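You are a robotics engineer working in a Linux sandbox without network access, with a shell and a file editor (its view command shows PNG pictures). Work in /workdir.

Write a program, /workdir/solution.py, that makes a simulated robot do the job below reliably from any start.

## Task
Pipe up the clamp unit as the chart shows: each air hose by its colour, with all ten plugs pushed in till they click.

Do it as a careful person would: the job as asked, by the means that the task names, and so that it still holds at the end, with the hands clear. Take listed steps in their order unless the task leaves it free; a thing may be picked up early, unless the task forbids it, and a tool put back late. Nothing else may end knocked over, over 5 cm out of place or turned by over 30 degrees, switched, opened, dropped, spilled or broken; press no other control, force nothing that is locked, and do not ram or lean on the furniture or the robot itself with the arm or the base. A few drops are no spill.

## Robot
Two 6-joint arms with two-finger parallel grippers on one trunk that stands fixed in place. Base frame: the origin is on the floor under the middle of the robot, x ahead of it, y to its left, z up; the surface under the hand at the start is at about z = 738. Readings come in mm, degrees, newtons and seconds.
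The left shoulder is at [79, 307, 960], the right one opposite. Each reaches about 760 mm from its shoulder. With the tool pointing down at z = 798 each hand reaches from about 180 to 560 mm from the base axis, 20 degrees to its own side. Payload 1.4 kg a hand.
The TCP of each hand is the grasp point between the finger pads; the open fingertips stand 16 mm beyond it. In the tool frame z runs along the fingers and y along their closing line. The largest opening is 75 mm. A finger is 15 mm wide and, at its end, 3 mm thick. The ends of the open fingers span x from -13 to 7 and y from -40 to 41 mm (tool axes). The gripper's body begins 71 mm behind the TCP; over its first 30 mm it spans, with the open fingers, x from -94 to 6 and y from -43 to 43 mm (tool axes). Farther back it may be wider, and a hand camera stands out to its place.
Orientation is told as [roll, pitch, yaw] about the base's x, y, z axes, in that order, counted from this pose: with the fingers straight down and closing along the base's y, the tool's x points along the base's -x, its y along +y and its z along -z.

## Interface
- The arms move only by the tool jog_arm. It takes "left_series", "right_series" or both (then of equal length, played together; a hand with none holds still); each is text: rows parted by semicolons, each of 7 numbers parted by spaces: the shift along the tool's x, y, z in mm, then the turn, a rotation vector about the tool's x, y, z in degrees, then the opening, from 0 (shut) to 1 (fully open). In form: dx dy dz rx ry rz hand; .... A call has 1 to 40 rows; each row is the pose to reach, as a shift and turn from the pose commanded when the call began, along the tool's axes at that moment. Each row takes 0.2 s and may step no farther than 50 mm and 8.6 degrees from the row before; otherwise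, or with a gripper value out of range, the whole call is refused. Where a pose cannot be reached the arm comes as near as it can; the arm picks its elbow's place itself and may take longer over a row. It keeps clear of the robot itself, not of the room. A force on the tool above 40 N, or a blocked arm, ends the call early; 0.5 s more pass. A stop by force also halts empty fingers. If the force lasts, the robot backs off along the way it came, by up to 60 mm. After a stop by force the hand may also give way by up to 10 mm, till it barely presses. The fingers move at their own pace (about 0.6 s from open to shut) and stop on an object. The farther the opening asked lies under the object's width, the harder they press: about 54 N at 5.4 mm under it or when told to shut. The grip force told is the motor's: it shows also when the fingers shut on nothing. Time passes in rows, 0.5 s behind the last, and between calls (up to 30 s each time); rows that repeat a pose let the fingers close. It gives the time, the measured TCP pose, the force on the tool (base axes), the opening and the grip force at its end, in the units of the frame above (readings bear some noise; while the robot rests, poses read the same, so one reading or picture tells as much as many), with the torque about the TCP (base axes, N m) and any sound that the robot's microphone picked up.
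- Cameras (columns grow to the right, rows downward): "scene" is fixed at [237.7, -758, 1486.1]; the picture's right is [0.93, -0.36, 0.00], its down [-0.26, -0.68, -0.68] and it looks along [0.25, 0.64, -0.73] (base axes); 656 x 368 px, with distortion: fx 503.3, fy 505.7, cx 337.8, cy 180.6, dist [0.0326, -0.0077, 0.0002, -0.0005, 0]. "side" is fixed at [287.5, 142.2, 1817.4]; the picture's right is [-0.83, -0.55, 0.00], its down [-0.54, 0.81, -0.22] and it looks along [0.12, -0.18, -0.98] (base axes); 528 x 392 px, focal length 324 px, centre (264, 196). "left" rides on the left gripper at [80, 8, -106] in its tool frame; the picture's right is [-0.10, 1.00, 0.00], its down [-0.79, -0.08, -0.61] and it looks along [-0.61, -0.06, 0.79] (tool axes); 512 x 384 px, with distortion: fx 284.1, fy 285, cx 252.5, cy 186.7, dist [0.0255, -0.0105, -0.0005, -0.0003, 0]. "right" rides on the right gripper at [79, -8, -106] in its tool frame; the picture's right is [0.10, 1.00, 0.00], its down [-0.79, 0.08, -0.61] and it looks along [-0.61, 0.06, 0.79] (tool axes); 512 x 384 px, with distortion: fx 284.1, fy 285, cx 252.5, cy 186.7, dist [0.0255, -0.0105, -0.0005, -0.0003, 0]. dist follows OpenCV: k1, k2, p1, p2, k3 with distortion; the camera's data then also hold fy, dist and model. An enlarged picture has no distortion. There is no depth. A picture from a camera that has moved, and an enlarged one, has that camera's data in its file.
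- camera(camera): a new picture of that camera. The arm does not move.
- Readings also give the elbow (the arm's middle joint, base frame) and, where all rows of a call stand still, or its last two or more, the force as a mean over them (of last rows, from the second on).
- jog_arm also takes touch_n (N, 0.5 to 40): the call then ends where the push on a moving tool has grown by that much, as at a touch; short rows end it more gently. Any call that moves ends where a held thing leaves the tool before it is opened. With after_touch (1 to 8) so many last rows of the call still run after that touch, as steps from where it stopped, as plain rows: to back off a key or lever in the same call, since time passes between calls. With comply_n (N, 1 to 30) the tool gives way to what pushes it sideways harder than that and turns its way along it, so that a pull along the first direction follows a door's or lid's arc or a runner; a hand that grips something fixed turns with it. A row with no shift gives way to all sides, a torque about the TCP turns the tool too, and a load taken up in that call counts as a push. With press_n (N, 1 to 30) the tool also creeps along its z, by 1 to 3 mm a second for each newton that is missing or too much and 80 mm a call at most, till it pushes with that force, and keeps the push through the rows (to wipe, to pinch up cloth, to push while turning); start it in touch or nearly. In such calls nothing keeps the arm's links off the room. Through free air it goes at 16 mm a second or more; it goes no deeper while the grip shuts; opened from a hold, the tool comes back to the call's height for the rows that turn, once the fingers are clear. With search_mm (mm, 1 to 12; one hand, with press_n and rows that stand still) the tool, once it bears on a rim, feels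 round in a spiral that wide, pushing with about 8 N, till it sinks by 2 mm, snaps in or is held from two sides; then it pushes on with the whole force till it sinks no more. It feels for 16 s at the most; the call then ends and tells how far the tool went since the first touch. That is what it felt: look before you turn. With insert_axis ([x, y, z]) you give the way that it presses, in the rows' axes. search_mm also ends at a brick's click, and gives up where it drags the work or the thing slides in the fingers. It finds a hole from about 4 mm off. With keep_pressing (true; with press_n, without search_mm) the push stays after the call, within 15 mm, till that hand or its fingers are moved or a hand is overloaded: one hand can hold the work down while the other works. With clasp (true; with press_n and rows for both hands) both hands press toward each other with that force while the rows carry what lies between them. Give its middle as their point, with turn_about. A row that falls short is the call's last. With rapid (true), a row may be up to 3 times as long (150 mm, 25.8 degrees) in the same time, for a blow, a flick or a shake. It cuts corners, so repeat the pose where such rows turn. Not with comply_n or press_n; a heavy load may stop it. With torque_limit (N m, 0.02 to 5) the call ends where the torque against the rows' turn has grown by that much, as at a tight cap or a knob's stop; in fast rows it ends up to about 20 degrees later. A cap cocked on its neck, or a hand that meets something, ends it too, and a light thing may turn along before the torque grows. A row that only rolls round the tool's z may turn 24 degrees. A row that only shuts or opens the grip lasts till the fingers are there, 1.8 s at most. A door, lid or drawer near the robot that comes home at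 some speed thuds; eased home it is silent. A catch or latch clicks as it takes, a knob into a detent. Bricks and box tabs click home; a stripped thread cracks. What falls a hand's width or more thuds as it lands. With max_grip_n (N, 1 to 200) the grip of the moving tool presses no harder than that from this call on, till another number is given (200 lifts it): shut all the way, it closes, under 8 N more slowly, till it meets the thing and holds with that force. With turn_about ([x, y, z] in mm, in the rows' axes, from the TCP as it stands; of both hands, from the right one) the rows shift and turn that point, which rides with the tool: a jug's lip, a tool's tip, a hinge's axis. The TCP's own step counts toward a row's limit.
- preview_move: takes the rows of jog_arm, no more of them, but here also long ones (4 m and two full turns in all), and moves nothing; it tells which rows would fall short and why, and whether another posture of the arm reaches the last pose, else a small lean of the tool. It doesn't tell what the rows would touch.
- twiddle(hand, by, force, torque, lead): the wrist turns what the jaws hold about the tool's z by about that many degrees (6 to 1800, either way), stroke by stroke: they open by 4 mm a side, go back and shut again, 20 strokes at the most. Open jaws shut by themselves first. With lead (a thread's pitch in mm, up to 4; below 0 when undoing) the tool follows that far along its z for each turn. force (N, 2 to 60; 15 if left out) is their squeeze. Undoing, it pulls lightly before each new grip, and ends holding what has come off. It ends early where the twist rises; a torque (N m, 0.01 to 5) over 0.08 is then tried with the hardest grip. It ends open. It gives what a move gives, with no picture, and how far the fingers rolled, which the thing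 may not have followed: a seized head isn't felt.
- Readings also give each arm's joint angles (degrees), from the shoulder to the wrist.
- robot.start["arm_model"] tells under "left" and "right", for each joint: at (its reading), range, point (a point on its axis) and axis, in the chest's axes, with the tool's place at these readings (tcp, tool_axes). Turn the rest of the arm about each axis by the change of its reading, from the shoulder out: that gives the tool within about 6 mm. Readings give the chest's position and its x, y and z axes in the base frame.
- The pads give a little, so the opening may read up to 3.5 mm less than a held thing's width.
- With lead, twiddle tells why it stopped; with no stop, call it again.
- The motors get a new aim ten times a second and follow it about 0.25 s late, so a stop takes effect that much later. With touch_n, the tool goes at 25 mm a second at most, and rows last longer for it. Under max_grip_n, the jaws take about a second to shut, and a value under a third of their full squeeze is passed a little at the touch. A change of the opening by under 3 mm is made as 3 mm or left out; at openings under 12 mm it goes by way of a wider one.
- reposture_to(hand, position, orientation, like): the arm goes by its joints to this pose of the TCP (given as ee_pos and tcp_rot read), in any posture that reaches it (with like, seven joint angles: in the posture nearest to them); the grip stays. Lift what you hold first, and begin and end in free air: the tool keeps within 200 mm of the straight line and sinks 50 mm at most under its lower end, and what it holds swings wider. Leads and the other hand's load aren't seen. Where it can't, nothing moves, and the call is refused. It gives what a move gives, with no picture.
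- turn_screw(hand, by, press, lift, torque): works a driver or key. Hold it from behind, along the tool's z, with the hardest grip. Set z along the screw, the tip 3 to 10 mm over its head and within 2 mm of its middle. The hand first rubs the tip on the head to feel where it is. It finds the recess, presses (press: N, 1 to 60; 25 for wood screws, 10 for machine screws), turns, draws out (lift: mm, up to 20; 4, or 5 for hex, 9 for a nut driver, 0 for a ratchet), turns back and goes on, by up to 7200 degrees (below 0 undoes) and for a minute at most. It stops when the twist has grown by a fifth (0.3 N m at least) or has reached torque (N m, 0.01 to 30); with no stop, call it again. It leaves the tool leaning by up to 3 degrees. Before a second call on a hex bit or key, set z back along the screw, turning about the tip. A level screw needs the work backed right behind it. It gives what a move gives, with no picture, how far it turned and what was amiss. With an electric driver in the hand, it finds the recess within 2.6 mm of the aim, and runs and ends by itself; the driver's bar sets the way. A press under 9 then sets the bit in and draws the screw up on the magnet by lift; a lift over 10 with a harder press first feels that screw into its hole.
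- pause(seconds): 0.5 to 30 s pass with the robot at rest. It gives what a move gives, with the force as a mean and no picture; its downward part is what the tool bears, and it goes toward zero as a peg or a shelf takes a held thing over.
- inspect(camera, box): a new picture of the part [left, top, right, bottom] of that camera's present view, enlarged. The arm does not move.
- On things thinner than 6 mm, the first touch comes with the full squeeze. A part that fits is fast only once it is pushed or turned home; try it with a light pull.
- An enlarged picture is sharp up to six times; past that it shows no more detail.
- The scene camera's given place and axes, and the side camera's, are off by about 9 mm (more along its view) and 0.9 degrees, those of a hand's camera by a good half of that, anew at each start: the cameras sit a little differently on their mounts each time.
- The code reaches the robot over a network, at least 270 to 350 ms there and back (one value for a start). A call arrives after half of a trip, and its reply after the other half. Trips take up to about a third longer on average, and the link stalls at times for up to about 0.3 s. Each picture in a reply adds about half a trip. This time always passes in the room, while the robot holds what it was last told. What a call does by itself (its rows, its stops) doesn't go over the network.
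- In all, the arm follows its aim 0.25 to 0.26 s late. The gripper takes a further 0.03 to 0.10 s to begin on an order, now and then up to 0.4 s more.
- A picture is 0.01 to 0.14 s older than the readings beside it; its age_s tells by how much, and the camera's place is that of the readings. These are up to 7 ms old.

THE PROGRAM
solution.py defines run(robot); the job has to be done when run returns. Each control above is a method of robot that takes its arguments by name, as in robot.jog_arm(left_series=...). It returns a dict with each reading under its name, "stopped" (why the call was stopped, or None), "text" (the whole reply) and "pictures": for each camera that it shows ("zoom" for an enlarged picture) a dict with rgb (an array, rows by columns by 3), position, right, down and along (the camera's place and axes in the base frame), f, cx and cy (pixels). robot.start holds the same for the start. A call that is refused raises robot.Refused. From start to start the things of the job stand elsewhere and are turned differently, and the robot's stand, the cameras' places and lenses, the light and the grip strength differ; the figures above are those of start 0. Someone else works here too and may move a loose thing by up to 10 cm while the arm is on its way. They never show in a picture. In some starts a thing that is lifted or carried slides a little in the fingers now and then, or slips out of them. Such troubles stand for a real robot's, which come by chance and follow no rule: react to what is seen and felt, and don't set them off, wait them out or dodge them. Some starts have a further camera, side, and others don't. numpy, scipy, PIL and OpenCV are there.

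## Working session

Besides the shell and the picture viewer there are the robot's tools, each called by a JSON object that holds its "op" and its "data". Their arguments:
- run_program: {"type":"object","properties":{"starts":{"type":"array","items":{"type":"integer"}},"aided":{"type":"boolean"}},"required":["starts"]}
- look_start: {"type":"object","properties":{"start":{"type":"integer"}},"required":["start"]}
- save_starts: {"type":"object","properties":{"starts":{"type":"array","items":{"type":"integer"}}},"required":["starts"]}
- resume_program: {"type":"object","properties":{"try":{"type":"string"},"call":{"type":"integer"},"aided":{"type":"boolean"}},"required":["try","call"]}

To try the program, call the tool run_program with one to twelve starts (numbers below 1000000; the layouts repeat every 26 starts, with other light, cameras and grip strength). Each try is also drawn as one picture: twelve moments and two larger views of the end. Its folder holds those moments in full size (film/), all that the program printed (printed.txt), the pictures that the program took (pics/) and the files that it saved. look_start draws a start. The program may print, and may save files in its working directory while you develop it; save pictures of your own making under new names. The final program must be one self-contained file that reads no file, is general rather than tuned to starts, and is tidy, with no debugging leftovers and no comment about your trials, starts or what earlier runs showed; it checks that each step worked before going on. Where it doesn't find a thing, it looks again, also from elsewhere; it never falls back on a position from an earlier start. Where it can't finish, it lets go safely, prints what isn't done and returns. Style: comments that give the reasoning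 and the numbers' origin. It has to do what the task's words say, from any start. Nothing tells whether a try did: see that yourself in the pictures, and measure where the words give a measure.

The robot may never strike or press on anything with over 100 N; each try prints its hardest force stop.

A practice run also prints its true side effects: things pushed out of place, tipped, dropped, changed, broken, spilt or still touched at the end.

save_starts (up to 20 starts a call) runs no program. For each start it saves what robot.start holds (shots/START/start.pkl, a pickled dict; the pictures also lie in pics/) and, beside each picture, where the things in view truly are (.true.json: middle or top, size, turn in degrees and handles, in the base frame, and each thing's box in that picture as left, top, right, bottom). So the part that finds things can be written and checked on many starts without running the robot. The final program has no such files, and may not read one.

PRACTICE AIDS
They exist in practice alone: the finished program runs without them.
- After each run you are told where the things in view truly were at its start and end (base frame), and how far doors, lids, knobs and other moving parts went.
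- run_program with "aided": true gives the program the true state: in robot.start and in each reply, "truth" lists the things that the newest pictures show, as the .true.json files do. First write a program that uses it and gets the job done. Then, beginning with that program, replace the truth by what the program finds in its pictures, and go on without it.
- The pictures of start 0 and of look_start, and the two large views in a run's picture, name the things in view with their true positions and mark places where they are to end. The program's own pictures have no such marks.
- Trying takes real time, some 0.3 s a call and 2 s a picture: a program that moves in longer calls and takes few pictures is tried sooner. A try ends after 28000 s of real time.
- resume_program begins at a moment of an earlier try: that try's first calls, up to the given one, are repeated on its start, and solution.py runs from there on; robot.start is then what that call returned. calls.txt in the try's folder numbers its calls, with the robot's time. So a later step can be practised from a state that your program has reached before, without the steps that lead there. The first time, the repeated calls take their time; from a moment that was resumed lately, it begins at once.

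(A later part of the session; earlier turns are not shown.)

```bash
cd /workdir; cat src/h_job.py | head -520
```

```text
# ---------------------------------------------------------------------------
# The job.
# ---------------------------------------------------------------------------
# An arm waits folded up: over its own shoulder, swung outwards or swung inwards.
PARKINGS = np.array([[25, -50, 122, 80, 90, 0], [-80, -25, 112, 65, 90, 0], [25, -25, 112, 65, 90, 0]], float)
LOOKOUTS = np.array([(190, -170, 10), (190, 170, 10), (190, 0, 10), (90, 330, 10), (90, -330, 10), (0, 0, 10)], float)


def is_parked(arm):
    return abs(arm.q - PARKINGS).max(1).min() < 5


class Job:
    def __init__(self, robot):
        self.robot, self.sounds = robot, set()
        self.arms = [Arm(robot, side, self.sounds) for side in ("left", "right")]
        self.fixed = [name for name in ("scene", "side") if name in robot.start["pictures"]]
        self.watchers = []                          # the fixed cameras, once posed in the unit's frame
        self.loose = {colour: [] for colour in CHART}
        self.curves = {}                            # of the hoses whose two ends are known
        self.burdens = {}                           # for each lying hose, those that lie on it
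        self.seated = set()
        self.held = None                            # the plug in hand, in the tool frame
        self.mouth = None                           # where the hand's camera has the port that this plug is going to
        self.tries = collections.Counter()          # steps since a plug last went in, by kind and colour
        self.setbacks = []                          # arm, place and side of what has gone wrong

    # ----- Moving about -----

    def ends(self, colour):
        return [seated_plug(colour, port) for port in CHART[colour] if port in self.seated] + self.loose[colour]

    def anchor(self, colour):
        """A port in which this hose already sits, or None."""
        return next((port for port in CHART[colour] if port in self.seated), None)

    def obstacles(self, arm, target=None):
        """All that the arm should keep clear of, but for the plug that it is after or is setting in."""
        hard, arches, strangers, own = [], [], [], []
        for colour in CHART:
            ends, curve = self.ends(colour), self.curves.get(colour, np.zeros((0, 3)))
            soft = own if target is not None and target.colour == colour else strangers
            for plug in ends:
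                if plug not in self.loose[colour]:  # next to a seated plug the hose hardly gives way
                    hard += [plug_balls(plug), as_balls(plug.at(HOSE_END + np.array([8, 18])), HOSE_RADIUS)]
                elif plug is not target:
                    soft.append(plug_balls(plug))
            if not self.anchor(colour):             # a lying hose sags between its plugs, or can be pressed down
                soft.append(as_balls(np.c_[curve[:, :2], np.maximum(curve[:, 2] - 5, HOSE_RADIUS)], HOSE_RADIUS))
            elif soft is own:
                curve = curve if target in ends else hose_curve(ends[0], target)
                soft.append(as_balls(curve[norm(curve - target.p) > 60], HOSE_RADIUS))
            else:                                   # the top of an arch is known to about 15 mm only
                soft.append(np.c_[curve, np.interp(curve[:, 2], (70, 170), (HOSE_RADIUS + 1, 15))])
                arches += list(curve) if colour in self.finished() else []
        return Obstacles(arm, self.arms[arm is self.arms[0]], hard, arches, strangers, own,
                         target and self.anchor(target.colour), self.setbacks)

    def go(self, arm, q, load=None, extra_cost=None, pace=1.0):
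        if is_parked(arm):
            arm.resync()                            # a stop of the other arm may have reset this one's command
        path = self.obstacles(arm).path(arm.q, q, max(arm.opening, arm.width), load, extra_cost)
        if not arm.move(path, pace):
            raise Caught("the %s arm was stopped on its way" % arm.side)

    def withdraw(self, arm):
        """Feel a way out from among the arches, in steps too short to pull hard at one."""
        for _ in range(5):
            obstacles, start = self.obstacles(arm), arm.pose()[0]
            hard, _, arches = obstacles.gaps(arm.q, arm.width)
            q, way = obstacles.step_out(arm.width) if hard < 3 or arches < 15 else (None, None)
            if q is None:
                return
            if not arm.move([q], 0.3) or norm(arm.pose()[0] - arm.model.tool(q)[0]) > 20:
                self.setbacks.append((arm, start, way))

    def park(self, arm):
        """Fold the arm up where it hides least of the work from the fixed cameras."""
        x, y = grid(range(-30, 331, 40), range(-300, 301, 50))
        work = arm.model.origin + np.c_[x, y] @ arm.model.axes.T[:2]
        centres, radii = arm_balls(arm, PARKINGS, 0.0)
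        hidden = 0.01 * np.arange(len(PARKINGS))
        for name in self.fixed:
            eye = self.robot.start["pictures"][name]["position"]
            hidden += (norm(np.cross((centres - eye)[:, None], unit(work - eye)[:, None])) < radii + 10).any(2).mean(1)
        if abs(arm.q - PARKINGS[hidden.argmin()]).max() > 5:
            self.withdraw(arm)
            self.go(arm, PARKINGS[hidden.argmin()])

    # ----- Finding the unit -----

    def glance(self):
        """Tell the arms roughly where the unit is, if a fixed camera can make it out."""
        for name in self.fixed:
            whole = Camera(self.robot, name).photo()
            posed = find_unit(whole, Calibration.MIDDLE[2])
            if posed:
                for arm in self.arms:
                    arm.model.place_unit(whole, posed)
                return

    def search_unit(self, arm):
        """Look for the unit from high up: first where it is thought to be, then all over the table."""
        model = arm.model
        places = [np.array([30, -60 * arm.sign, BLOCK_TOP]), np.array([30, -170 * arm.sign, BLOCK_TOP])]
        places += [model.to_unit(model.MIDDLE + [x, -arm.sign * y, 0]) for y in (0, 250, -200) for x in (50, -70)]
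        for place in places:
            q, sight = viewpoints(self.obstacles(arm), place, (340, 400, 460))
            if len(q) == 0:
                continue
            cost = angle_between(sight, -UP) + 0.2 * abs(q - arm.q).max(1) - 4 * count_marks(arm, q)
            with contextlib.suppress(Trouble):
                self.go(arm, q[cost.argmin()])
            view = arm.photo()
            in_base = view.moved(model.origin + model.axes @ view.p, model.axes @ view.R)
            posed = find_unit(in_base, model.MIDDLE[2])
            sighting = posed and sight_marks(posed, 4)
            if sighting:
                for each in self.arms:
                    if not each.model.sightings:
                        each.model.place_unit(in_base, posed)
                model.add(arm.q, *sighting)
                return True
        return False

    def calibrate(self, arm):
        """View the unit from postures as unlike as can be, which tells the joints' errors apart."""
        if not self.search_unit(arm):
            return
        obstacles = self.obstacles(arm)
        options = np.vstack([viewpoints(obstacles, np.array([20, y, BLOCK_TOP]), (240, 310))[0] for y in (-100, 0, 100)])
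        options = options[(obstacles.gaps(options, 10.0)[0] > 50) & (count_marks(arm, options) >= 9)]
        chosen = [arm.q]
        for _ in range(min(8, len(options))):
            apart = norm((options[:, None] - chosen) * [1.5, 1.5, 1.5, 1, 1, 0.6]).min(1)
            chosen.append(options[apart.argmax()])
        del chosen[0]
        while chosen:
            with contextlib.suppress(Trouble):      # wherever the arm has got to, the view is of use
                self.go(arm, chosen.pop(int(np.argmin(abs(np.array(chosen) - arm.q).max(1)))))
            sighting = sight_marks(arm.photo(), 20)
            if sighting:
                arm.model.add(arm.q, *sighting)

    def pose_watcher(self, name, model):
        """A fixed camera posed in the unit's frame: roughly by an arm's calibration, then on the marks that it shows."""
        camera, level = Camera(self.robot, name), model.LEAN.T @ model.axes
        camera.p, camera.R = (camera.p - model.origin) @ level, level.T @ camera.R
        view = camera.photo(MARKS, 150)
        sightings = filter(None, (sight_marks(guess, reach) for guess in line_up(view) for reach in (6, 12, 20)))
        view, marks, _ = max(sightings, key=lambda sighting: len(sighting[1]), default=(view, [], []))
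        camera.p, camera.R, camera.marks_seen = view.p, view.R, len(marks)
        return camera

    def prepare(self):
        for arm in self.arms:
            arm.opening = 0                         # shut fingers hide least of the picture
            self.park(arm)
        self.glance()
        for arm in sorted(self.arms, key=lambda arm: arm.sign * arm.model.origin[1]):
            self.calibrate(arm)
            self.park(arm)
        self.workers = [arm for arm in self.arms if len(arm.model.sightings) >= 4]
        if not self.workers:
            raise Trouble("the clamp unit is not found")
        watchers = [self.pose_watcher(name, self.workers[0].model) for name in self.fixed]
        self.watchers = sorted(watchers, key=lambda camera: -min(camera.marks_seen, 16))     # a free, steep view first

    # ----- Finding the plugs -----

    def missing(self, colours):
        return [colour for colour in colours if len(self.ends(colour)) < 2]

    def bend(self, colour):
        """Guess how the hose runs, if both its ends are known."""
        self.curves.pop(colour, None)
        if not self.missing([colour]):
            self.curves[colour] = hose_curve(*self.ends(colour))

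    def note(self, plug):
        """Keep the best fits of this colour, one for each place."""
        if any(norm(plug.p - seated_plug(plug.colour, port).p) < 16 for port in self.seated):
            return
        kept = []
        for each in sorted(self.loose[plug.colour] + [plug], key=lambda each: -each.score):
            if all(norm(each.p - better.p) > 40 for better in kept):
                kept.append(each)
        self.loose[plug.colour] = kept[:2 - len(self.seated & set(CHART[plug.colour]))]

    def measure(self, eye, plug, expected=True):
        """The plug as a new picture shows it. It has no score where the fit has merely hit on the hose's other plug."""
        view = eye.photo(plug.p, 80)
        found = measure(view, plug.colour, plug if expected else None) or Plug(plug.colour, plug.p, plug.R)
        for other in self.ends(plug.colour):
            if port_of(other) not in (None, port_of(plug)) and off_line(view, found, other) < 16:
                found.score *= found.score > 0.75 and norm(found.p - other.p) > 60
        # A free end is often seen end on, with its collar hidden. From afar its place then tells more of its lean.
        anchor = self.anchor(plug.colour)
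        if anchor and found.score < 0.65 and view.p[2] > 220 and not port_of(found):
            end = spot_end(view, plug.colour, anchor)
            if end and (found.score < end.score or off_line(view, end, found) > 10
                        or angle_between(end.axis, found.axis) > 25):
                return end
        return found

    def scan(self, eye, colours, place, span):
        """Spot plugs round this place, and measure each in an enlarged picture of its own."""
        wide = eye.photo(place, span)
        for colour in colours:
            end = self.anchor(colour) and spot_end(wide, colour, self.anchor(colour))
            for rough in [end] if end else spot_plugs(wide, colour, 5)[:3]:
                known = [plug for plug in self.ends(colour) if plug.score > 0.72 or port_of(plug)]
                if rough.score < 0.5 or any(off_line(wide, rough, plug) < 14 for plug in known):
                    continue
                plug = self.measure(eye, rough, expected=rough is end)
                if plug.score > 0.52:
                    self.note(plug)

    def seen_open(self, port):
        return any(is_open(watcher.photo(port_top(port), 70), port) for watcher in self.watchers[:1])

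    def confirm(self, plug):
        """The plug as the fixed cameras now see it. If they do not, it may just be hidden: then it is kept in doubt."""
        if port_of(plug):
            return Plug(plug.colour, plug.p, plug.R, 1.0 - self.seen_open(port_of(plug)))
        for watcher in self.watchers:
            found = self.measure(watcher, plug)
            if found.score > 0.55:
                return plug if off_line(watcher, plug, found) < 5 and found.score < min(0.75, plug.score) else found
        return Plug(plug.colour, plug.p, plug.R, min(plug.score, 0.5))

    def doubtful(self, colours):
        return [colour for colour in colours
                if self.missing([colour]) or any(plug.score < 0.6 for plug in self.loose[colour])]

    def survey(self, wanted):
        """Bring plugs and hoses up to date by the fixed cameras. The hands help to look for the wanted colours."""
        for colour in CHART:
            before, self.loose[colour] = self.loose[colour], []
            for plug in map(self.confirm, before):
                if plug.score > 0:                  # a mere guess has no score
                    self.note(plug)
        for place, watcher in itertools.product(LOOKOUTS[:5], self.watchers):
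            if self.doubtful(CHART):
                self.scan(watcher, self.doubtful(CHART), place, 300)
        self.search(wanted)
        for colour in CHART:
            self.bend(colour)
        lying = [colour for colour in CHART if len(self.loose[colour]) == 2 and not self.standing(colour)]
        self.burdens = {colour: [] for colour in CHART}
        if lying and self.watchers:
            view = self.watchers[0].photo(np.vstack([self.curves[colour] for colour in lying]), 100)
            self.curves.update({colour: trace_hose(view, colour, self.curves[colour]) for colour in lying})
            for lower, upper in itertools.permutations(lying, 2):
                if lies_under(view, lower, *((*self.loose[each], self.curves[each]) for each in (lower, upper))):
                    self.burdens[lower].append(upper)

    def search(self, colours):
        """Look for missing plugs with the hand cameras, from a new place each time."""
        used, known = [np.zeros(3)], [plug.at(150) * [1, 1, 0] for colour in self.missing(colours)
                                      for plug in self.ends(colour)]
        places = LOOKOUTS[np.argsort(norm(LOOKOUTS - [150, 0, 0] - known[0]))] if known else LOOKOUTS
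        for place in [*places, *places[:3]]:
            if not self.missing(colours):
                break
            for arm in sorted(self.workers, key=lambda arm: norm(arm.model.shoulder() - place)):
                self.park(self.arms[arm is self.arms[0]])
                q, sight = viewpoints(self.obstacles(arm), place, (300, 380))
                if len(q):
                    eyes = arm.model.camera(q)[0]
                    repeat = np.maximum(0, 200 - norm(eyes[:, None] - used).min(1))
                    k = (abs(angle_between(sight, -UP) - 30) + 0.2 * abs(q - arm.q).max(1) + 0.4 * repeat).argmin()
                    used.append(eyes[k])
                    arm.opening = 0
                    self.go(arm, q[k])
                    self.scan(arm, self.doubtful(colours), place, 330)
                    break

    # ----- Taking a plug -----

    def holds(self, colour, port, extra_cost=0):
        """The least cost of setting a plug into this port, and for each arm the holds, with what they cost beyond it."""
        holds, costs = [ideal_hold(colour, slant) for slant in SLANTS], []
        for arm in self.workers:
            obstacles = self.obstacles(arm, seated_plug(colour, port))
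            # A hose is best begun by an arm that can set its free end down near the other port.
            far = max(0, norm(port_top(CHART[colour][0]) - arm.model.shoulder()) - 520) * (not obstacles.anchor)
            costs.append([setting(obstacles, hold, port) + extra_cost + far / 3 + abs(slant - 56) / 2
                          for slant, hold in zip(SLANTS, holds)])
        least = min(np.min(costs), 2 * IMPOSSIBLE)
        return least, {arm: list(zip(holds, np.array(each) - least)) for arm, each in zip(self.workers, costs)}

    def finished(self):
        return frozenset(colour for colour in CHART if set(CHART[colour]) <= self.seated)

    def open_port(self, colour):
        """The port into which this hose is to go next."""
        ports = [port for port in CHART[colour] if port not in self.seated]
        return ports[0] if len(ports) == 1 else self.beginning(colour, self.finished())[1]

    def standing(self, colour):
        """Plugs that stand in a port without counting as home. No other end of their hose may be lifted."""
        return [plug for plug in self.loose[colour] if port_of(plug)]

    def grasps(self, colour):
        port = self.open_port(colour)
        extra_cost = 0 if self.anchor(colour) else self.landings(colour, port)[1]
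        for arm, holds in self.holds(colour, port, extra_cost)[1].items():
            for plug in self.standing(colour) or self.loose[colour]:
                yield Grasp(self.obstacles(arm, plug), plug, holds, port)

    def lanes(self, colour):
        """The least cost of the next port; places and axes for its plug; the costs of lying there and of going on."""
        port = self.open_port(colour)
        least, holds = self.holds(colour, port)
        surroundings = [self.obstacles(arm, seated_plug(colour, port)).without_own() for arm in self.workers]
        places, axes, crowded = lanes(surroundings[0])
        # A free end springs up to 20 degrees out of the direction in which it is laid.
        costs = [[ease_of_taking(each, holds[each.arm], port, places, axes @ turn(spring * UP), crowded)
                  for each in surroundings] for spring in ((0, 18, -18) if self.anchor(colour) else (0,))]
        return least, places, axes, crowded, np.min(costs, 1).clip(0, IMPOSSIBLE).mean(0)

    def once_begun(self, colour, port):
        """The job as it will stand with the first plug of this hose in this port."""
        then = copy.copy(self)
        then.seated, then.loose = self.seated | {port}, {**self.loose, colour: []}
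        return then

    def once_done(self, colours):
        """The job with these hoses fitted and no others about."""
        then = copy.copy(self)
        then.seated = {port for colour in colours for port in CHART[colour]}
        then.loose = {colour: [] for colour in CHART}
        then.curves = {colour: hose_curve(*then.ends(colour)) for colour in colours}
        return then

    def landings(self, colour, port):
        """The least cost of finishing a hose once it is begun at this port. Then, for the hand on each of the
        port's SIDES, what it costs beyond that and the way in which the free end is best set down."""
        then = self.once_begun(colour, port)
        least, places, _, crowded, costs = then.lanes(colour)
        ways = unit((places - port_top(port)) * [1, 1, 0])
        detour = angle_between(ways, port_top(then.open_port(colour)) - port_top(port))
        # The end comes down some 10 degrees off the aim. From a bad lane it can be shifted, from beyond them all hardly.
        shifted = crowded + 120 + (costs + 2 * angle_between(ways[:, None], ways)).min(1)
        costs = np.pad(np.minimum(costs, shifted), 6, constant_values=costs.min() + 400)
        costs = blur(costs, 2).ravel()[6:-6] + detour / 3
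        # The hose runs between the fingers, which turn it at least 120 degrees away from the hand.
        costs = costs + np.maximum(0, 120 - angle_between(SIDES[:, None], ways)) ** 2 / 5
        return least + costs.min(), costs.min(1) - costs.min(), ways[costs.argmin(1)]

    def targets(self, colour, aside=False):
        """Places, axes and costs for laying down a held plug: so that the hose is easy to take, or else just aside."""
        _, places, axes, crowded, costs = self.lanes(colour)
        costs = np.minimum(costs, crowded + places[:, 0] / 4 + (100 + costs / 4) * (not aside)) + 2 * crowded * aside
        best = np.argsort(costs)[:200]
        places, axes, costs = places[best], axes[best], costs[best]
        if self.anchor(colour):
            return places, axes, costs
        # Either end may be the one that is easy to take, but the end that is not held comes to lie less exactly.
        return np.r_[places, places + SPAN * axes], np.r_[axes, -axes], np.r_[costs, costs + 30]

    def shifts(self, colour, aside=False):
        """Ways to lay the hose down afresh. A begun hose curves away from its plug, so it is taken nearer to that."""
        targets = self.targets(colour, aside)
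        pinches = HOSE_PINCHES[:3] + PLUG_PINCHES if self.anchor(colour) else HOSE_PINCHES + PLUG_PINCHES[:1]
        for family in (pinches, BACK_PINCHES):
            shifts = [Shift(self.obstacles(arm, plug), plug, family, targets)
                      for arm in self.workers for plug in self.loose[colour]]
            yield from shifts
            if min(shift.cost for shift in shifts) < targets[2].min() + 50:
                break

    def rakes(self, colour):
        if len(self.loose[colour]) == 2:
            others = [self.curves[each] for each in CHART if each != colour and len(self.loose[each]) == 2]
            yield from (Rake(self.obstacles(arm, self.loose[colour][0]).without_own(), colour, self.curves[colour], others) for arm in self.workers)

    def options(self, colour):
        """Kinds of step that get on with this hose: for each a cost, and the steps, which are planned only if need be."""
        def shifting(each):
            return (30 if self.anchor(each) else 60) + 120 * len(self.burdens[each]) + 60 * self.tries[Shift, each]

        if self.anchor(colour) and not self.standing(colour):
            yield 480 - 70 * (self.tries[Shift, colour] + self.tries[Grasp, colour]), [Restart(colour)]
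        if self.loose[colour]:
            yield 250 * len(self.burdens[colour]), self.grasps(colour)
        if self.loose[colour] and not self.standing(colour):
            yield shifting(colour), self.shifts(colour)
            yield shifting(colour) + 90 + 60 * self.tries[Rake, colour], self.rakes(colour)
        for upper in self.burdens[colour]:
            yield shifting(upper) + 20, self.shifts(upper, aside=True)

    @functools.cache
    def beginning(self, colour, done):
        """The least cost of fitting this hose next after those that are done, and the port at which to begin.

        That is the manifold's if at all possible, for from there the free end comes to rest within easy reach."""
        then, options = self.once_done(done), []
        for port in CHART[colour][::-1]:
            later, extra_cost, _ = then.landings(colour, port)
            options.append((then.holds(colour, port, extra_cost)[0] + later + 100 * len(options), port))
            if options[0][0] < 200:
                break
        return min(options)

    @functools.cache
    def fetching(self, colour, done):
        """A cost for getting at this hose where it lies, past the arches of those that are done."""
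        others = frozenset(CHART) - {colour}
        if len(self.loose[colour]) < 2 or done != others and self.fetching(colour, others) == 0:
            return 0
        then, cost = self.once_done(done), IMPOSSIBLE
        for pinches, arm, plug in itertools.product((HOSE_PINCHES, BACK_PINCHES), self.workers, self.loose[colour]):
            cost = min(cost, pinching(then.obstacles(arm), plug, pinches).cost)
            if cost < 50:
                return 0
        return min(cost, *(150 + Rake(then.obstacles(arm), colour, self.curves[colour], []).cost for arm in self.workers))

    def crowding(self, colour, done):
        """The least cost of getting at all the hoses and open ports, if this hose comes next after those that are done."""
        rest = [self.crowding(each, done | {colour}) for each in CHART if each not in done | {colour}]
        return self.beginning(colour, done)[0] + self.fetching(colour, done) / 2 + min(rest, default=0)

    def choose(self):
        """The cheapest next step. A begun hose is finished first; a new one should not wall in other ports."""
        done = self.finished()
        ranks = {colour: 0 if self.anchor(colour) or self.standing(colour) else 500 + 3 * self.crowding(colour, done)
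                 for colour in CHART if colour not in done}
        kinds = [(rank + cost, steps) for colour, rank in ranks.items() for cost, steps in self.options(colour)]
        least, best = np.inf, None
        for cost, steps in sorted(kinds, key=lambda kind: kind[0]):
            for step in steps if cost < least else ():
                if step.cost < IMPOSSIBLE and cost + step.cost < least:
                    least, best = cost + step.cost, step
        return best

    def fetch(self, rake):
        arm = rake.arm
        self.park(self.arms[arm is self.arms[0]])
        arm.opening = 0
        self.go(arm, rake.q[0])
        # Some 2 N keep the fingertips on the table, however the soft arm hangs.
        stroke = rake.q[1:-1] + push_lead(arm, rake.q[1:-1], GRIP_POINT, -2 * UP)
        if not (arm.move(stroke[:1], 0.2) and arm.move([*stroke[1:], rake.q[-1]], 0.25)):
            raise Trouble("the %s arm was stopped while it drew the %s hose" % (arm.side, rake.colour))

    def look_closely(self, arm, plug):
        """Measure a loose plug anew with the hand's camera. If it is gone, look round for it."""
        found = self.measure(arm, plug)
        if found.score < 0.48:
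            if not port_of(plug):
                self.loose[plug.colour].remove(plug)
                self.scan(arm, [plug.colour], plug.p, 260)
                self.bend(plug.colour)
            raise Trouble("the %s plug is not seen where it was" % plug.colour)
        moved = norm(found.at(HOSE_END) - plug.at(HOSE_END)) > 15
        plug.p, plug.R, plug.score = found.p, found.R, found.score
        if moved or self.anchor(plug.colour):
            self.bend(plug.colour)

    def approach(self, grasp):
        """Bring the open hand near the plug. Gives the grasp as planned anew from there."""
        arm, plug = grasp.arm, grasp.plug
        self.park(self.arms[arm is self.arms[0]])
        arm.opening = grasp.opening
        for _ in range(3):
            self.go(arm, grasp.above)
            self.look_closely(arm, plug)
            grasp = Grasp(self.obstacles(arm, plug), plug, grasp.holds, grasp.port, arm.q)
            if grasp.cost > IMPOSSIBLE:
                raise Trouble("the %s plug cannot be taken as it lies" % plug.colour)
            arm.opening = grasp.opening
            if abs(grasp.above - arm.q).max() < 12 and norm(arm.model.tool(grasp.above)[0] - arm.pose()[0]) < 14:
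                break
        arm.move([grasp.q + 0.4 * (grasp.above - grasp.q)], 0.15)
        return grasp

    def take(self, grasp):
        """Steer the fingers round the plug, or round the hose behind it, by eye, and shut them."""
        arm, plug, axes = grasp.arm, grasp.plug, grasp.arm.model.tool(grasp.q)[1]
        pinch = grip_height(grasp.hold) > NECK
        # The depth between the pads matters most; across them, the fingers centre the plug.
        gauges = block_diag((axes @ grasp.hold.R).T / np.c_[[1.5, 3, 2 if grasp.port else 4]], np.eye(3) / 3)
        for tries in range(8):
            self.look_closely(arm, plug)
            p, R = arm.pose()
            if lies_flat(plug):
                plug.R = frame_round(plug.axis * [1, 1, 0], plug.R[:, 0])
            spot = (plug.at(grip_height(grasp.hold)) - p) @ R
            miss = np.r_[R @ (spot - grasp.spot), turn_vector(axes @ R.T)]
            flees = norm(plug.p - grasp.place) > 12                     # the hand pushes it along: now or never
            if abs(gauges[:3] @ miss).max() < (3 if flees else 1 + tries / 4):
                break
            if flees or norm(miss[:3]) > 35 or tries == 7:
                raise Trouble("the fingers do not get round the %s plug" % plug.colour)
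            if abs(spot[1]) > 6.5 or tries == 3:    # a finger would come down on it or sticks: line up from outside
                miss[:3] += 14 * way_out(axes)
            arm.steer(grasp.spot, miss, gauges)
        # Fingers that stand on the table have to follow it down as they shut. A hose is not to be crushed.
        lead = push_lead(arm, arm.q, GRIP_POINT, -1.5 * UP) * (grasp.grounded or pinch and lies_flat(plug))
        arm.grip(0, lead, max_grip_n=20 if pinch else 200)
        self.held = grasp.hold
        if pinch and arm.width < 1.5:
            raise Trouble("the fingers have missed the %s hose" % plug.colour)
        if not pinch:
            self.check_hold(arm)

    def peeling(self, arm, q):
        """Postures on the arc that lifts a hose from q on, until it hangs free or, if begun, passes over the arches."""
        obstacles = self.obstacles(arm)
        p, R = arm.model.tool(q)
        along = R @ self.held.axis * [1, 1, 0]
        if self.anchor(self.held.colour):
            return [obstacles.nearly(p + on * along + up * UP, R, self.strain) for on, up in ((10, 50), (100, 140))]
        tip = np.zeros(3)
        if norm(along) < 0.3:                       # from an upright plug the hose might fall on the hand or the unit
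            along, tip = heading(0), 55 * unit(np.cross(UP, R[:, 2]))
        return [obstacles.nearly(p + on * along + up * UP, turn(share * tip) @ R)
                for on, up, share in ((5, 80, 0), (45, 190, 0.5), (110, 300, 1))]
```

```bash
cd /workdir; sed -n 520,900p src/h_job.py
```

```text
                for on, up, share in ((5, 80, 0), (45, 190, 0.5), (110, 300, 1))]

    def lay_down(self, arm, q):
        """Bring the held end of a hose down to this posture, so that the hose comes to lie straight."""
        held, way = self.held, self.peeling(arm, q)[::-1]
        self.go(arm, way[0], plug_balls(held), self.strain, 0.4)
        if not arm.move([*way[1:], q], 0.3) or arm.pose()[0][2] > arm.model.tool(q)[0][2] + 30:
            raise Trouble("the %s hose could not be laid down" % held.colour)
        plug = held.out_of(*arm.pose())
        self.loose[held.colour] = [Plug(held.colour, plug.p, plug.R)]

    def put_down(self, grasp, targets):
        """Lay the hose in hand at the best of the targets that the arm gets to, or else back where it was taken."""
        arm = grasp.arm
        for _ in range(3):
            cost, q = laying(self.obstacles(arm, grasp.plug), grasp, self.held, *targets)
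            if cost > IMPOSSIBLE:
                break
            try:
                return self.lay_down(arm, q)
            except Caught:
                raise
            except Trouble as trouble:
                print(trouble)
                plug = self.held.out_of(*arm.model.tool(q))
                self.setbacks += 2 * [(arm, plug.p, plug.R[:, 0])]
        return self.lay_down(arm, grasp.q + 0.1 * (grasp.above - grasp.q))

    def pull_out(self, arm):
        """Draw the held plug out of the port in which it may stand, no harder than it takes."""
        if port_of(self.held.out_of(*arm.pose())):
            self.lift(arm, 50)
        for k, force in enumerate(range(10, 35, 4)):
            if not port_of(self.held.out_of(*arm.pose())):
                return
            self.press(arm, -force, 0.4 * (-1) ** k)
        self.press(arm, 0)
        raise Caught("the %s plug sticks in its port" % self.held.colour)

    def raise_hose(self, arm, high):
        """Lift what has been taken: a little, or clear of all other hoses."""
        colour = self.held.colour
        self.pull_out(arm)
        self.loose[colour] = []
        self.bend(colour)
        way = self.peeling(arm, arm.q)
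        for part in (way[:1], way[1:])[:1 + high]:  # held fast, the hand pulls with a newton for some 6 mm
            if not arm.move(part, 0.3) or norm(arm.pose()[0] - arm.model.tool(part[-1])[0]) > 33:
                raise Caught("the %s hose does not come up" % colour)
        if arm.width < 1.5:
            raise Trouble("the fingers have lost the %s hose" % colour)

    def strain(self, places, axes):
        """A cost for tool poses on the way, which keeps a begun hose slack and a hanging one clear of the unit."""
        hold = self.held
        plugs, directions, anchor = places + axes @ hold.p, axes @ hold.axis, self.anchor(hold.colour)
        cost = 30 * np.minimum(0, directions[..., 2]) ** 2
        if anchor:
            way = seated_plug(hold.colour, anchor).at(HOSE_END + 30) - plugs - (HOSE_END + 30) * directions
            apart = angle_between(np.cross(directions, -axes[..., 2]), np.cross(directions, way))
            return cost + np.maximum(0, norm(way) - 180) ** 2 / 50 + np.maximum(0, berth(hold) + 15 - apart) ** 2 / 50
        end = plugs + hanging_end(directions)       # from an upright plug it might swing round to any side
        over = np.maximum(0, UNIT_EDGE - end[..., 0])
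        return (cost + np.maximum(0, 25 - angle_between(directions, UP)) / 2
                + (over ** 2 + np.maximum(0, 10 + np.minimum(over, 70) - end[..., 2]) ** 2) / 500)

    def lifting(self, places, axes):
        """A cost for tool poses that take the weight off the hose's free end."""
        end = places + axes @ self.held.p + hanging_end(axes @ self.held.axis)
        return np.maximum(0, 100 + end[..., 2]) ** 2 / 300

    def lift(self, arm, height):
        p, R = arm.pose()
        q = arm.model.joints(p + height * UP, R)
        if not in_range(q, 1):                      # at the end of its reach the shoulder alone has to do
            q = arm.q + np.eye(6)[1] * height / arm.sweeps(GRIP_POINT)[1, 2]
        arm.move([q], 0.25)

    def check_hold(self, arm, ahead=0.0):
        """Measure the plug in the fingers anew. Gives the picture, which also shows that many mm ahead of its tip."""
        def prior(p, axis):
            return np.concatenate([(p - held.p) / [4, 2, 4], (axis - held.axis) / [0.2, 0.04, 0.2]], -1)

        held = self.held
        if not 12 < arm.width < 19:
            raise Trouble("the fingers do not hold the %s plug: they are %.1f mm apart" % (held.colour, arm.width))
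        view = arm.photo(held.out_of(*arm.pose()).at(-4 - ahead / 2), 48 + ahead)
        found = refit(view.moved(arm.model.camera_place, arm.model.camera_axes), held, prior)
        if found.score > min(0.55, max(0.4, held.score - 0.1)):         # else a hose hangs in front of the camera
            self.held = found
        return view

    # ----- Setting it in -----

    def choose_side(self, grasp, extra_cost):
        """Which of the SIDES of the port the hand is to lie on, for the plug as it is held."""
        held, port = self.held, grasp.port
        obstacles = self.obstacles(grasp.arm, seated_plug(held.colour, port))
        wound = winding(obstacles, held, (grasp.place, grasp.axis, grasp.side), (port_top(port), UP, SIDES))
        cost = np.where(wound < IMPOSSIBLE, setting(obstacles, held, port) + wound + extra_cost, np.inf)
        if np.isinf(cost.min()) or ((FINGER_CORNERS - held.p) @ held.axis).min() < COLLAR:
            raise Trouble("the %s plug cannot be set in as it is held" % held.colour)
        return cost.argmin()

    def carry(self, arm, port, side):
        """Bring the held plug over the port."""
        held = self.held
        over = over_port(arm, held, port, side)
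        self.go(arm, over, plug_balls(held), self.strain if self.anchor(held.colour) else self.lifting, 0.35)
        if norm(arm.pose()[0] - arm.model.tool(over)[0]) > 30:
            raise Trouble("the %s hose holds the hand back" % held.colour)

    def land(self, arm, port, side, way):
        """Bring the first plug of a hose over the port, and in passing set the free end down that way from it.

        Each hose has a curl of its own. If that takes the end to where it is hard to get at, aim off and try again."""
        held, colour, foot = self.held, self.held.colour, port_top(port) * [1, 1, 0]
        obstacles, over = self.obstacles(arm, seated_plug(colour, port)), over_port(arm, held, port, side)
        _, places, _, crowded, costs = self.once_begun(colour, port).lanes(colour)
        goal, aim, way_back = foot + LANDING * way, way, []
        beside = goal[0] < UNIT_EDGE
        for _ in range(3):
            # The end has to bear on the table before the plug is turned upright, or the hose would swing round.
            low = leaning(obstacles, held, foot + 135 * aim - 135 * UP, aim, over)
            high = leaning(obstacles, held, foot + (LANDING - 20) * aim + (10 + PORT_TOP * beside) * UP, aim, low)
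            self.loose[colour] = []
            for q, extra_cost in (*way_back, (high, self.strain), (low, self.lifting)):
                self.go(arm, q, plug_balls(held), extra_cost, 0.35)
            self.loose[colour] = [landed_plug(colour, port, goal)]
            self.carry(arm, port, side)
            sightings = (spot_end(eye.photo(goal, 450), colour, port) for eye in self.watchers + [arm] * int(beside))
            end = next(filter(None, sightings), None)
            if end:
                got, wanted = ((costs - crowded)[norm(places - place).argmin()] for place in (end.p, goal))
                astray = angle_between((places - foot) * [1, 1, 0], (end.p - foot) * [1, 1, 0]).min() > 8
                miss = bearing(end.p - foot, way) * (astray or got > wanted + 400)
            else:                                   # beside the unit, an end that is not seen hangs over the table's edge
                miss = 35 * np.sign(way[1]) * beside
            if abs(miss) < 12:
                return
            aim, way_back = turn(-np.clip(0.8 * miss, -45, 45) * UP) @ aim, [(low, None), (high, None)]

    def sight_port(self, arm, port):
        """Measure plug and port in one picture. Gives the way from the tip to the port's mouth."""
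        gap = self.held.out_of(*arm.pose()).at(TIP)[2] - PORT_TOP
        view = self.check_hold(arm, max(gap + 14, 4))
        mouth, found = find_port(view, self.mouth)
        if found > 0.5:                             # across the line of sight, a picture beats the calibration
            sight, offset = unit(mouth - view.p), mouth - port_top(port)
            self.mouth = port_top(port) + (offset - offset @ sight * sight) * [1, 1, 0.5]
        return (mouth if found > 0.35 else self.mouth) - self.held.out_of(*arm.pose()).at(TIP)

    def aim(self, arm, port, offset):
        """Steer the arc on which the shoulder lowers the tip through the port's mouth, with the plug upright.

        Gives the shoulder's turn that puts the tip 3 mm deep."""
        for tries in range(9):
            miss = self.sight_port(arm, port) + offset
            miss = np.r_[miss, np.degrees(np.cross(arm.pose()[1] @ self.held.axis, UP))]
            fall = arm.sweeps(self.held.at(TIP))[1]
            off_arc = np.eye(6) - np.outer(fall / fall[2], np.eye(6)[2])
            gauges = np.vstack([off_arc[:2] / 0.6, off_arc[3:5] / 1.5, np.eye(6)[2] / 5])
            errors = norm((gauges[:4] @ miss).reshape(2, 2)) / [1, 1.3]
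            if errors.max() < 1 + (tries / 6) ** 2 and -20 < miss[2] < -1:
                return (miss[2] - 3) / fall[2]
            if tries > 2 and norm(miss[:3] + 6 * UP) > 14:
                break
            arm.steer(self.held.at(TIP), miss + 6 * fall / fall[2], gauges)
        raise Trouble("something keeps the %s plug from port %s" % (self.held.colour, port))

    def enter(self, arm, port, side):
        """Set the nipple into the port. One joint alone lowers it, whose arc friction cannot bend."""
        self.check_hold(arm)
        self.mouth = port_top(port)
        for ahead, aside in ((0, 0), (0, 0), (1.3, 0), (-1.3, 0), (0, 1), (0, -1), (2.5, 0), (-2.5, 0)):
            hover = arm.model.joints(*tool_for(self.held, self.mouth + (9 - TIP) * UP, UP, side))
            if not in_range(hover, 0.5) or abs(hover - arm.q).max() > 30:
                raise Trouble("the %s plug has turned too far in the fingers" % self.held.colour)
            arm.move([hover], 0.15)
            drop = self.aim(arm, port, ahead * side + aside * np.cross(UP, side) - 0.7 * UP)
            arm.creep(np.eye(6)[1] * drop, free=False)
            for force in (4, 8):                    # the mouth is a funnel, some 2 mm wide and deep
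                self.press(arm, force)
                miss = self.sight_port(arm, port)
                if miss[2] > 2 and norm(miss[:2]) < 4:
                    return
                if miss[2] < 0.5 or norm(miss[:2]) > 2.5:
                    break
        raise Trouble("the %s plug did not find port %s" % (self.held.colour, port))

    def press(self, arm, force, rock=0.0):
        """Bear down on the plug with this force, as straight as the room allows, and rock it sideways (in N m)."""
        for askance in np.linspace(0, 0.34, 18):
            lead, room = bear_down(arm, arm.q, self.held, force, askance)
            if room > 7:
                break
        _, R, _, axes = forward(arm.sign, arm.q)
        sway = rock * np.clip(room / 14, 0, 1) * axes @ unit(R[:, 2] * [1, 1, 0]) / STIFFNESS
        commands = arm.q + lead + np.outer(np.linspace(-1, 1, 7 if rock else 4), sway)
        excess = overreach(arm, arm.q, commands).max()
        if excess > 1.4 or room < -2:
            return False
        if excess < 1:
            return arm.play(arm.spaced(commands, 0.4))
        return arm.play(arm.spaced([commands[-2], arm.q + 0.8 * lead / excess]))    # too short to count as blocked

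    def push(self, arm, port):
        """Push ever harder until the plug snaps in, then ease off so that the arm does not spring.

        Friction in the wrist can hold the plug askew, so that it binds: a stubborn one is rocked."""
        self.sounds.discard("snap")
        refusals = 0
        for k, force in enumerate((8, 12, 16, 19, 21, 23, 25, 27, 29, 31, 34)):
            refusals += not self.press(arm, force, 0.4 * (-1) ** k * (force > 20))
            if "snap" in self.sounds or refusals == 3:
                break
        if force < 20:                              # the latch takes up to 3 mm before the plug is home
            self.press(arm, 19)
        for share in (0.35, 0.1, 0):
            self.press(arm, share * force)
        depth = self.sight_port(arm, port)[2]       # 13 mm when it is home
        if depth < (9.5 if "snap" in self.sounds else 12):
            raise Trouble("the %s plug did not click in port %s" % (self.held.colour, port))

    def set_in(self, grasp):
        """Take the held plug to its port and push it home, from another side if need be."""
        arm, colour, port = grasp.arm, grasp.colour, grasp.port
        _, extra_cost, ways = (0, 0, None) if self.anchor(colour) else self.landings(colour, port)
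        self.choose_side(grasp, extra_cost)         # a hold that is of no use is best given up before the lift
        self.raise_hose(arm, high=ways is not None)
        for _ in range(3):
            self.check_hold(arm)
            k = self.choose_side(grasp, extra_cost)
            try:
                if ways is None or self.loose[colour]:
                    self.carry(arm, port, SIDES[k])
                else:
                    self.land(arm, port, SIDES[k], ways[k])
                self.enter(arm, port, SIDES[k])
                self.push(arm, port)
                self.seated.add(port)
                return
            except Trouble as trouble:
                self.setbacks.append((arm, port_top(port), SIDES[k]))
                if isinstance(trouble, Caught):
                    raise
                print(trouble)
                self.pull_out(arm)
        raise Trouble("the %s plug does not go into port %s" % (colour, port))

    def let_go(self, arm):
        """Open the fingers and draw them off the plug."""
        arm.grip(max(arm.opening, arm.width + 15))
        p, R = arm.pose()
        ways = unit(np.array([-R[:, 2] + 0.3 * UP, way_out(R), UP]))
        q = arm.model.joints(p + 45 * ways, np.tile(R, (3, 1, 1)))
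        cost = self.obstacles(arm).unease(q, OPENING) + [0, 10, 40]
        if np.isfinite(cost.min()):
            arm.move([q[cost.argmin()]], 0.3)

    def handle(self, grasp, targets=None):
        """Take a hose and set its plug in. If it has no port to go to, or fails to, lay it down for a better start."""
        arm, colour, attempt = grasp.arm, grasp.colour, (grasp.arm, grasp.place, grasp.side)
        try:
            grasp = self.approach(grasp)
            self.take(grasp)
            if grasp.port:
                self.set_in(grasp)
            else:
                self.raise_hose(arm, high=True)
                self.put_down(grasp, targets)
        except Trouble as trouble:
            print(trouble)
            self.setbacks.append(attempt)
            lifted = self.held and arm.width > 1.5 and grasp.plug not in self.loose[colour]
            if lifted and grasp.port and not isinstance(trouble, Caught):
                self.loose[colour] = []
                self.put_down(grasp, self.targets(colour))
        finally:
            if self.held and port_of(self.held.out_of(*arm.pose())):
                self.note(self.held.out_of(*arm.pose()))
            self.held = None
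            self.bend(colour)
            self.let_go(arm)

    def step(self, option):
        colour = option.colour
        self.tries[type(option), colour] += 1
        if isinstance(option, Grasp):
            print("taking the %s hose to port %s with the %s arm" % (colour, option.port, option.arm.side))
            self.handle(option)
        elif isinstance(option, Shift):
            print("shifting the %s hose with the %s arm" % (colour, option.arm.side))
            self.handle(option.grasp, option.targets)
        elif isinstance(option, Rake):
            print("drawing the %s hose nearer with the %s arm" % (colour, option.arm.side))
            self.setbacks.append((option.arm, option.place, option.side))   # counts if the hose stays put
            self.fetch(option)
        else:
            print("beginning the %s hose afresh" % colour)
            self.strike_off(colour, self.anchor(colour))

    def strike_off(self, colour, port):
        """From now on this plug counts as a loose one that stands in its port."""
        self.seated.remove(port)
        self.loose[colour].append(seated_plug(colour, port))
        self.tries.clear()

    def check_seats(self):
        """Strike off each port that a fixed camera sees empty, or whose plug it sees standing high."""
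        for colour in CHART:
            for port in self.seated & set(CHART[colour]):
                views = [watcher.photo(port_top(port) + 10 * UP, 70) for watcher in self.watchers if watcher.marks_seen]
                if any(is_open(view, port) for view in views) or stands_high(views, seated_plug(colour, port)):
                    print("the %s plug has come out of port %s" % (colour, port))
                    self.strike_off(colour, port)

    def work(self):
        """Look, choose and act, until all plugs are in or 24 rounds in a row have got no farther."""
        self.prepare()
        wanted, most, idle = list(CHART), 0, 0
        while idle < 24:
            try:
                for arm in self.arms:
                    self.park(arm)
                if "pop" in self.sounds or len(self.seated) == len(PORTS):
                    self.sounds.clear()
                    self.check_seats()
                if len(self.seated) == len(PORTS):
                    return
                self.survey(wanted)
                option = self.choose()
                wanted = [option.colour] if option else list(CHART)
                if option is None:
                    idle += 3
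                    del self.setbacks[::2]          # what has failed once is now worth another try
                    raise Trouble("no plug is found within reach")
                self.step(option)
            except Trouble as trouble:
                print(trouble)
            idle += 1
            if len(self.seated) > most:
                most, idle = len(self.seated), 0
                self.tries.clear()
                self.fetching.cache_clear()

    def finish(self):
        for arm in self.arms:
            try:
                self.park(arm)
            except Trouble as trouble:
                print(trouble)
        left = ["%s into %s" % (colour, port) for colour in CHART for port in CHART[colour] if port not in self.seated]
        print("not done: " + ", ".join(left) if left else "all ten plugs have clicked in")


def run(robot):
    job = Job(robot)
    try:
        job.work()
    except Trouble as trouble:
        print(trouble)
    finally:
        job.finish()
```

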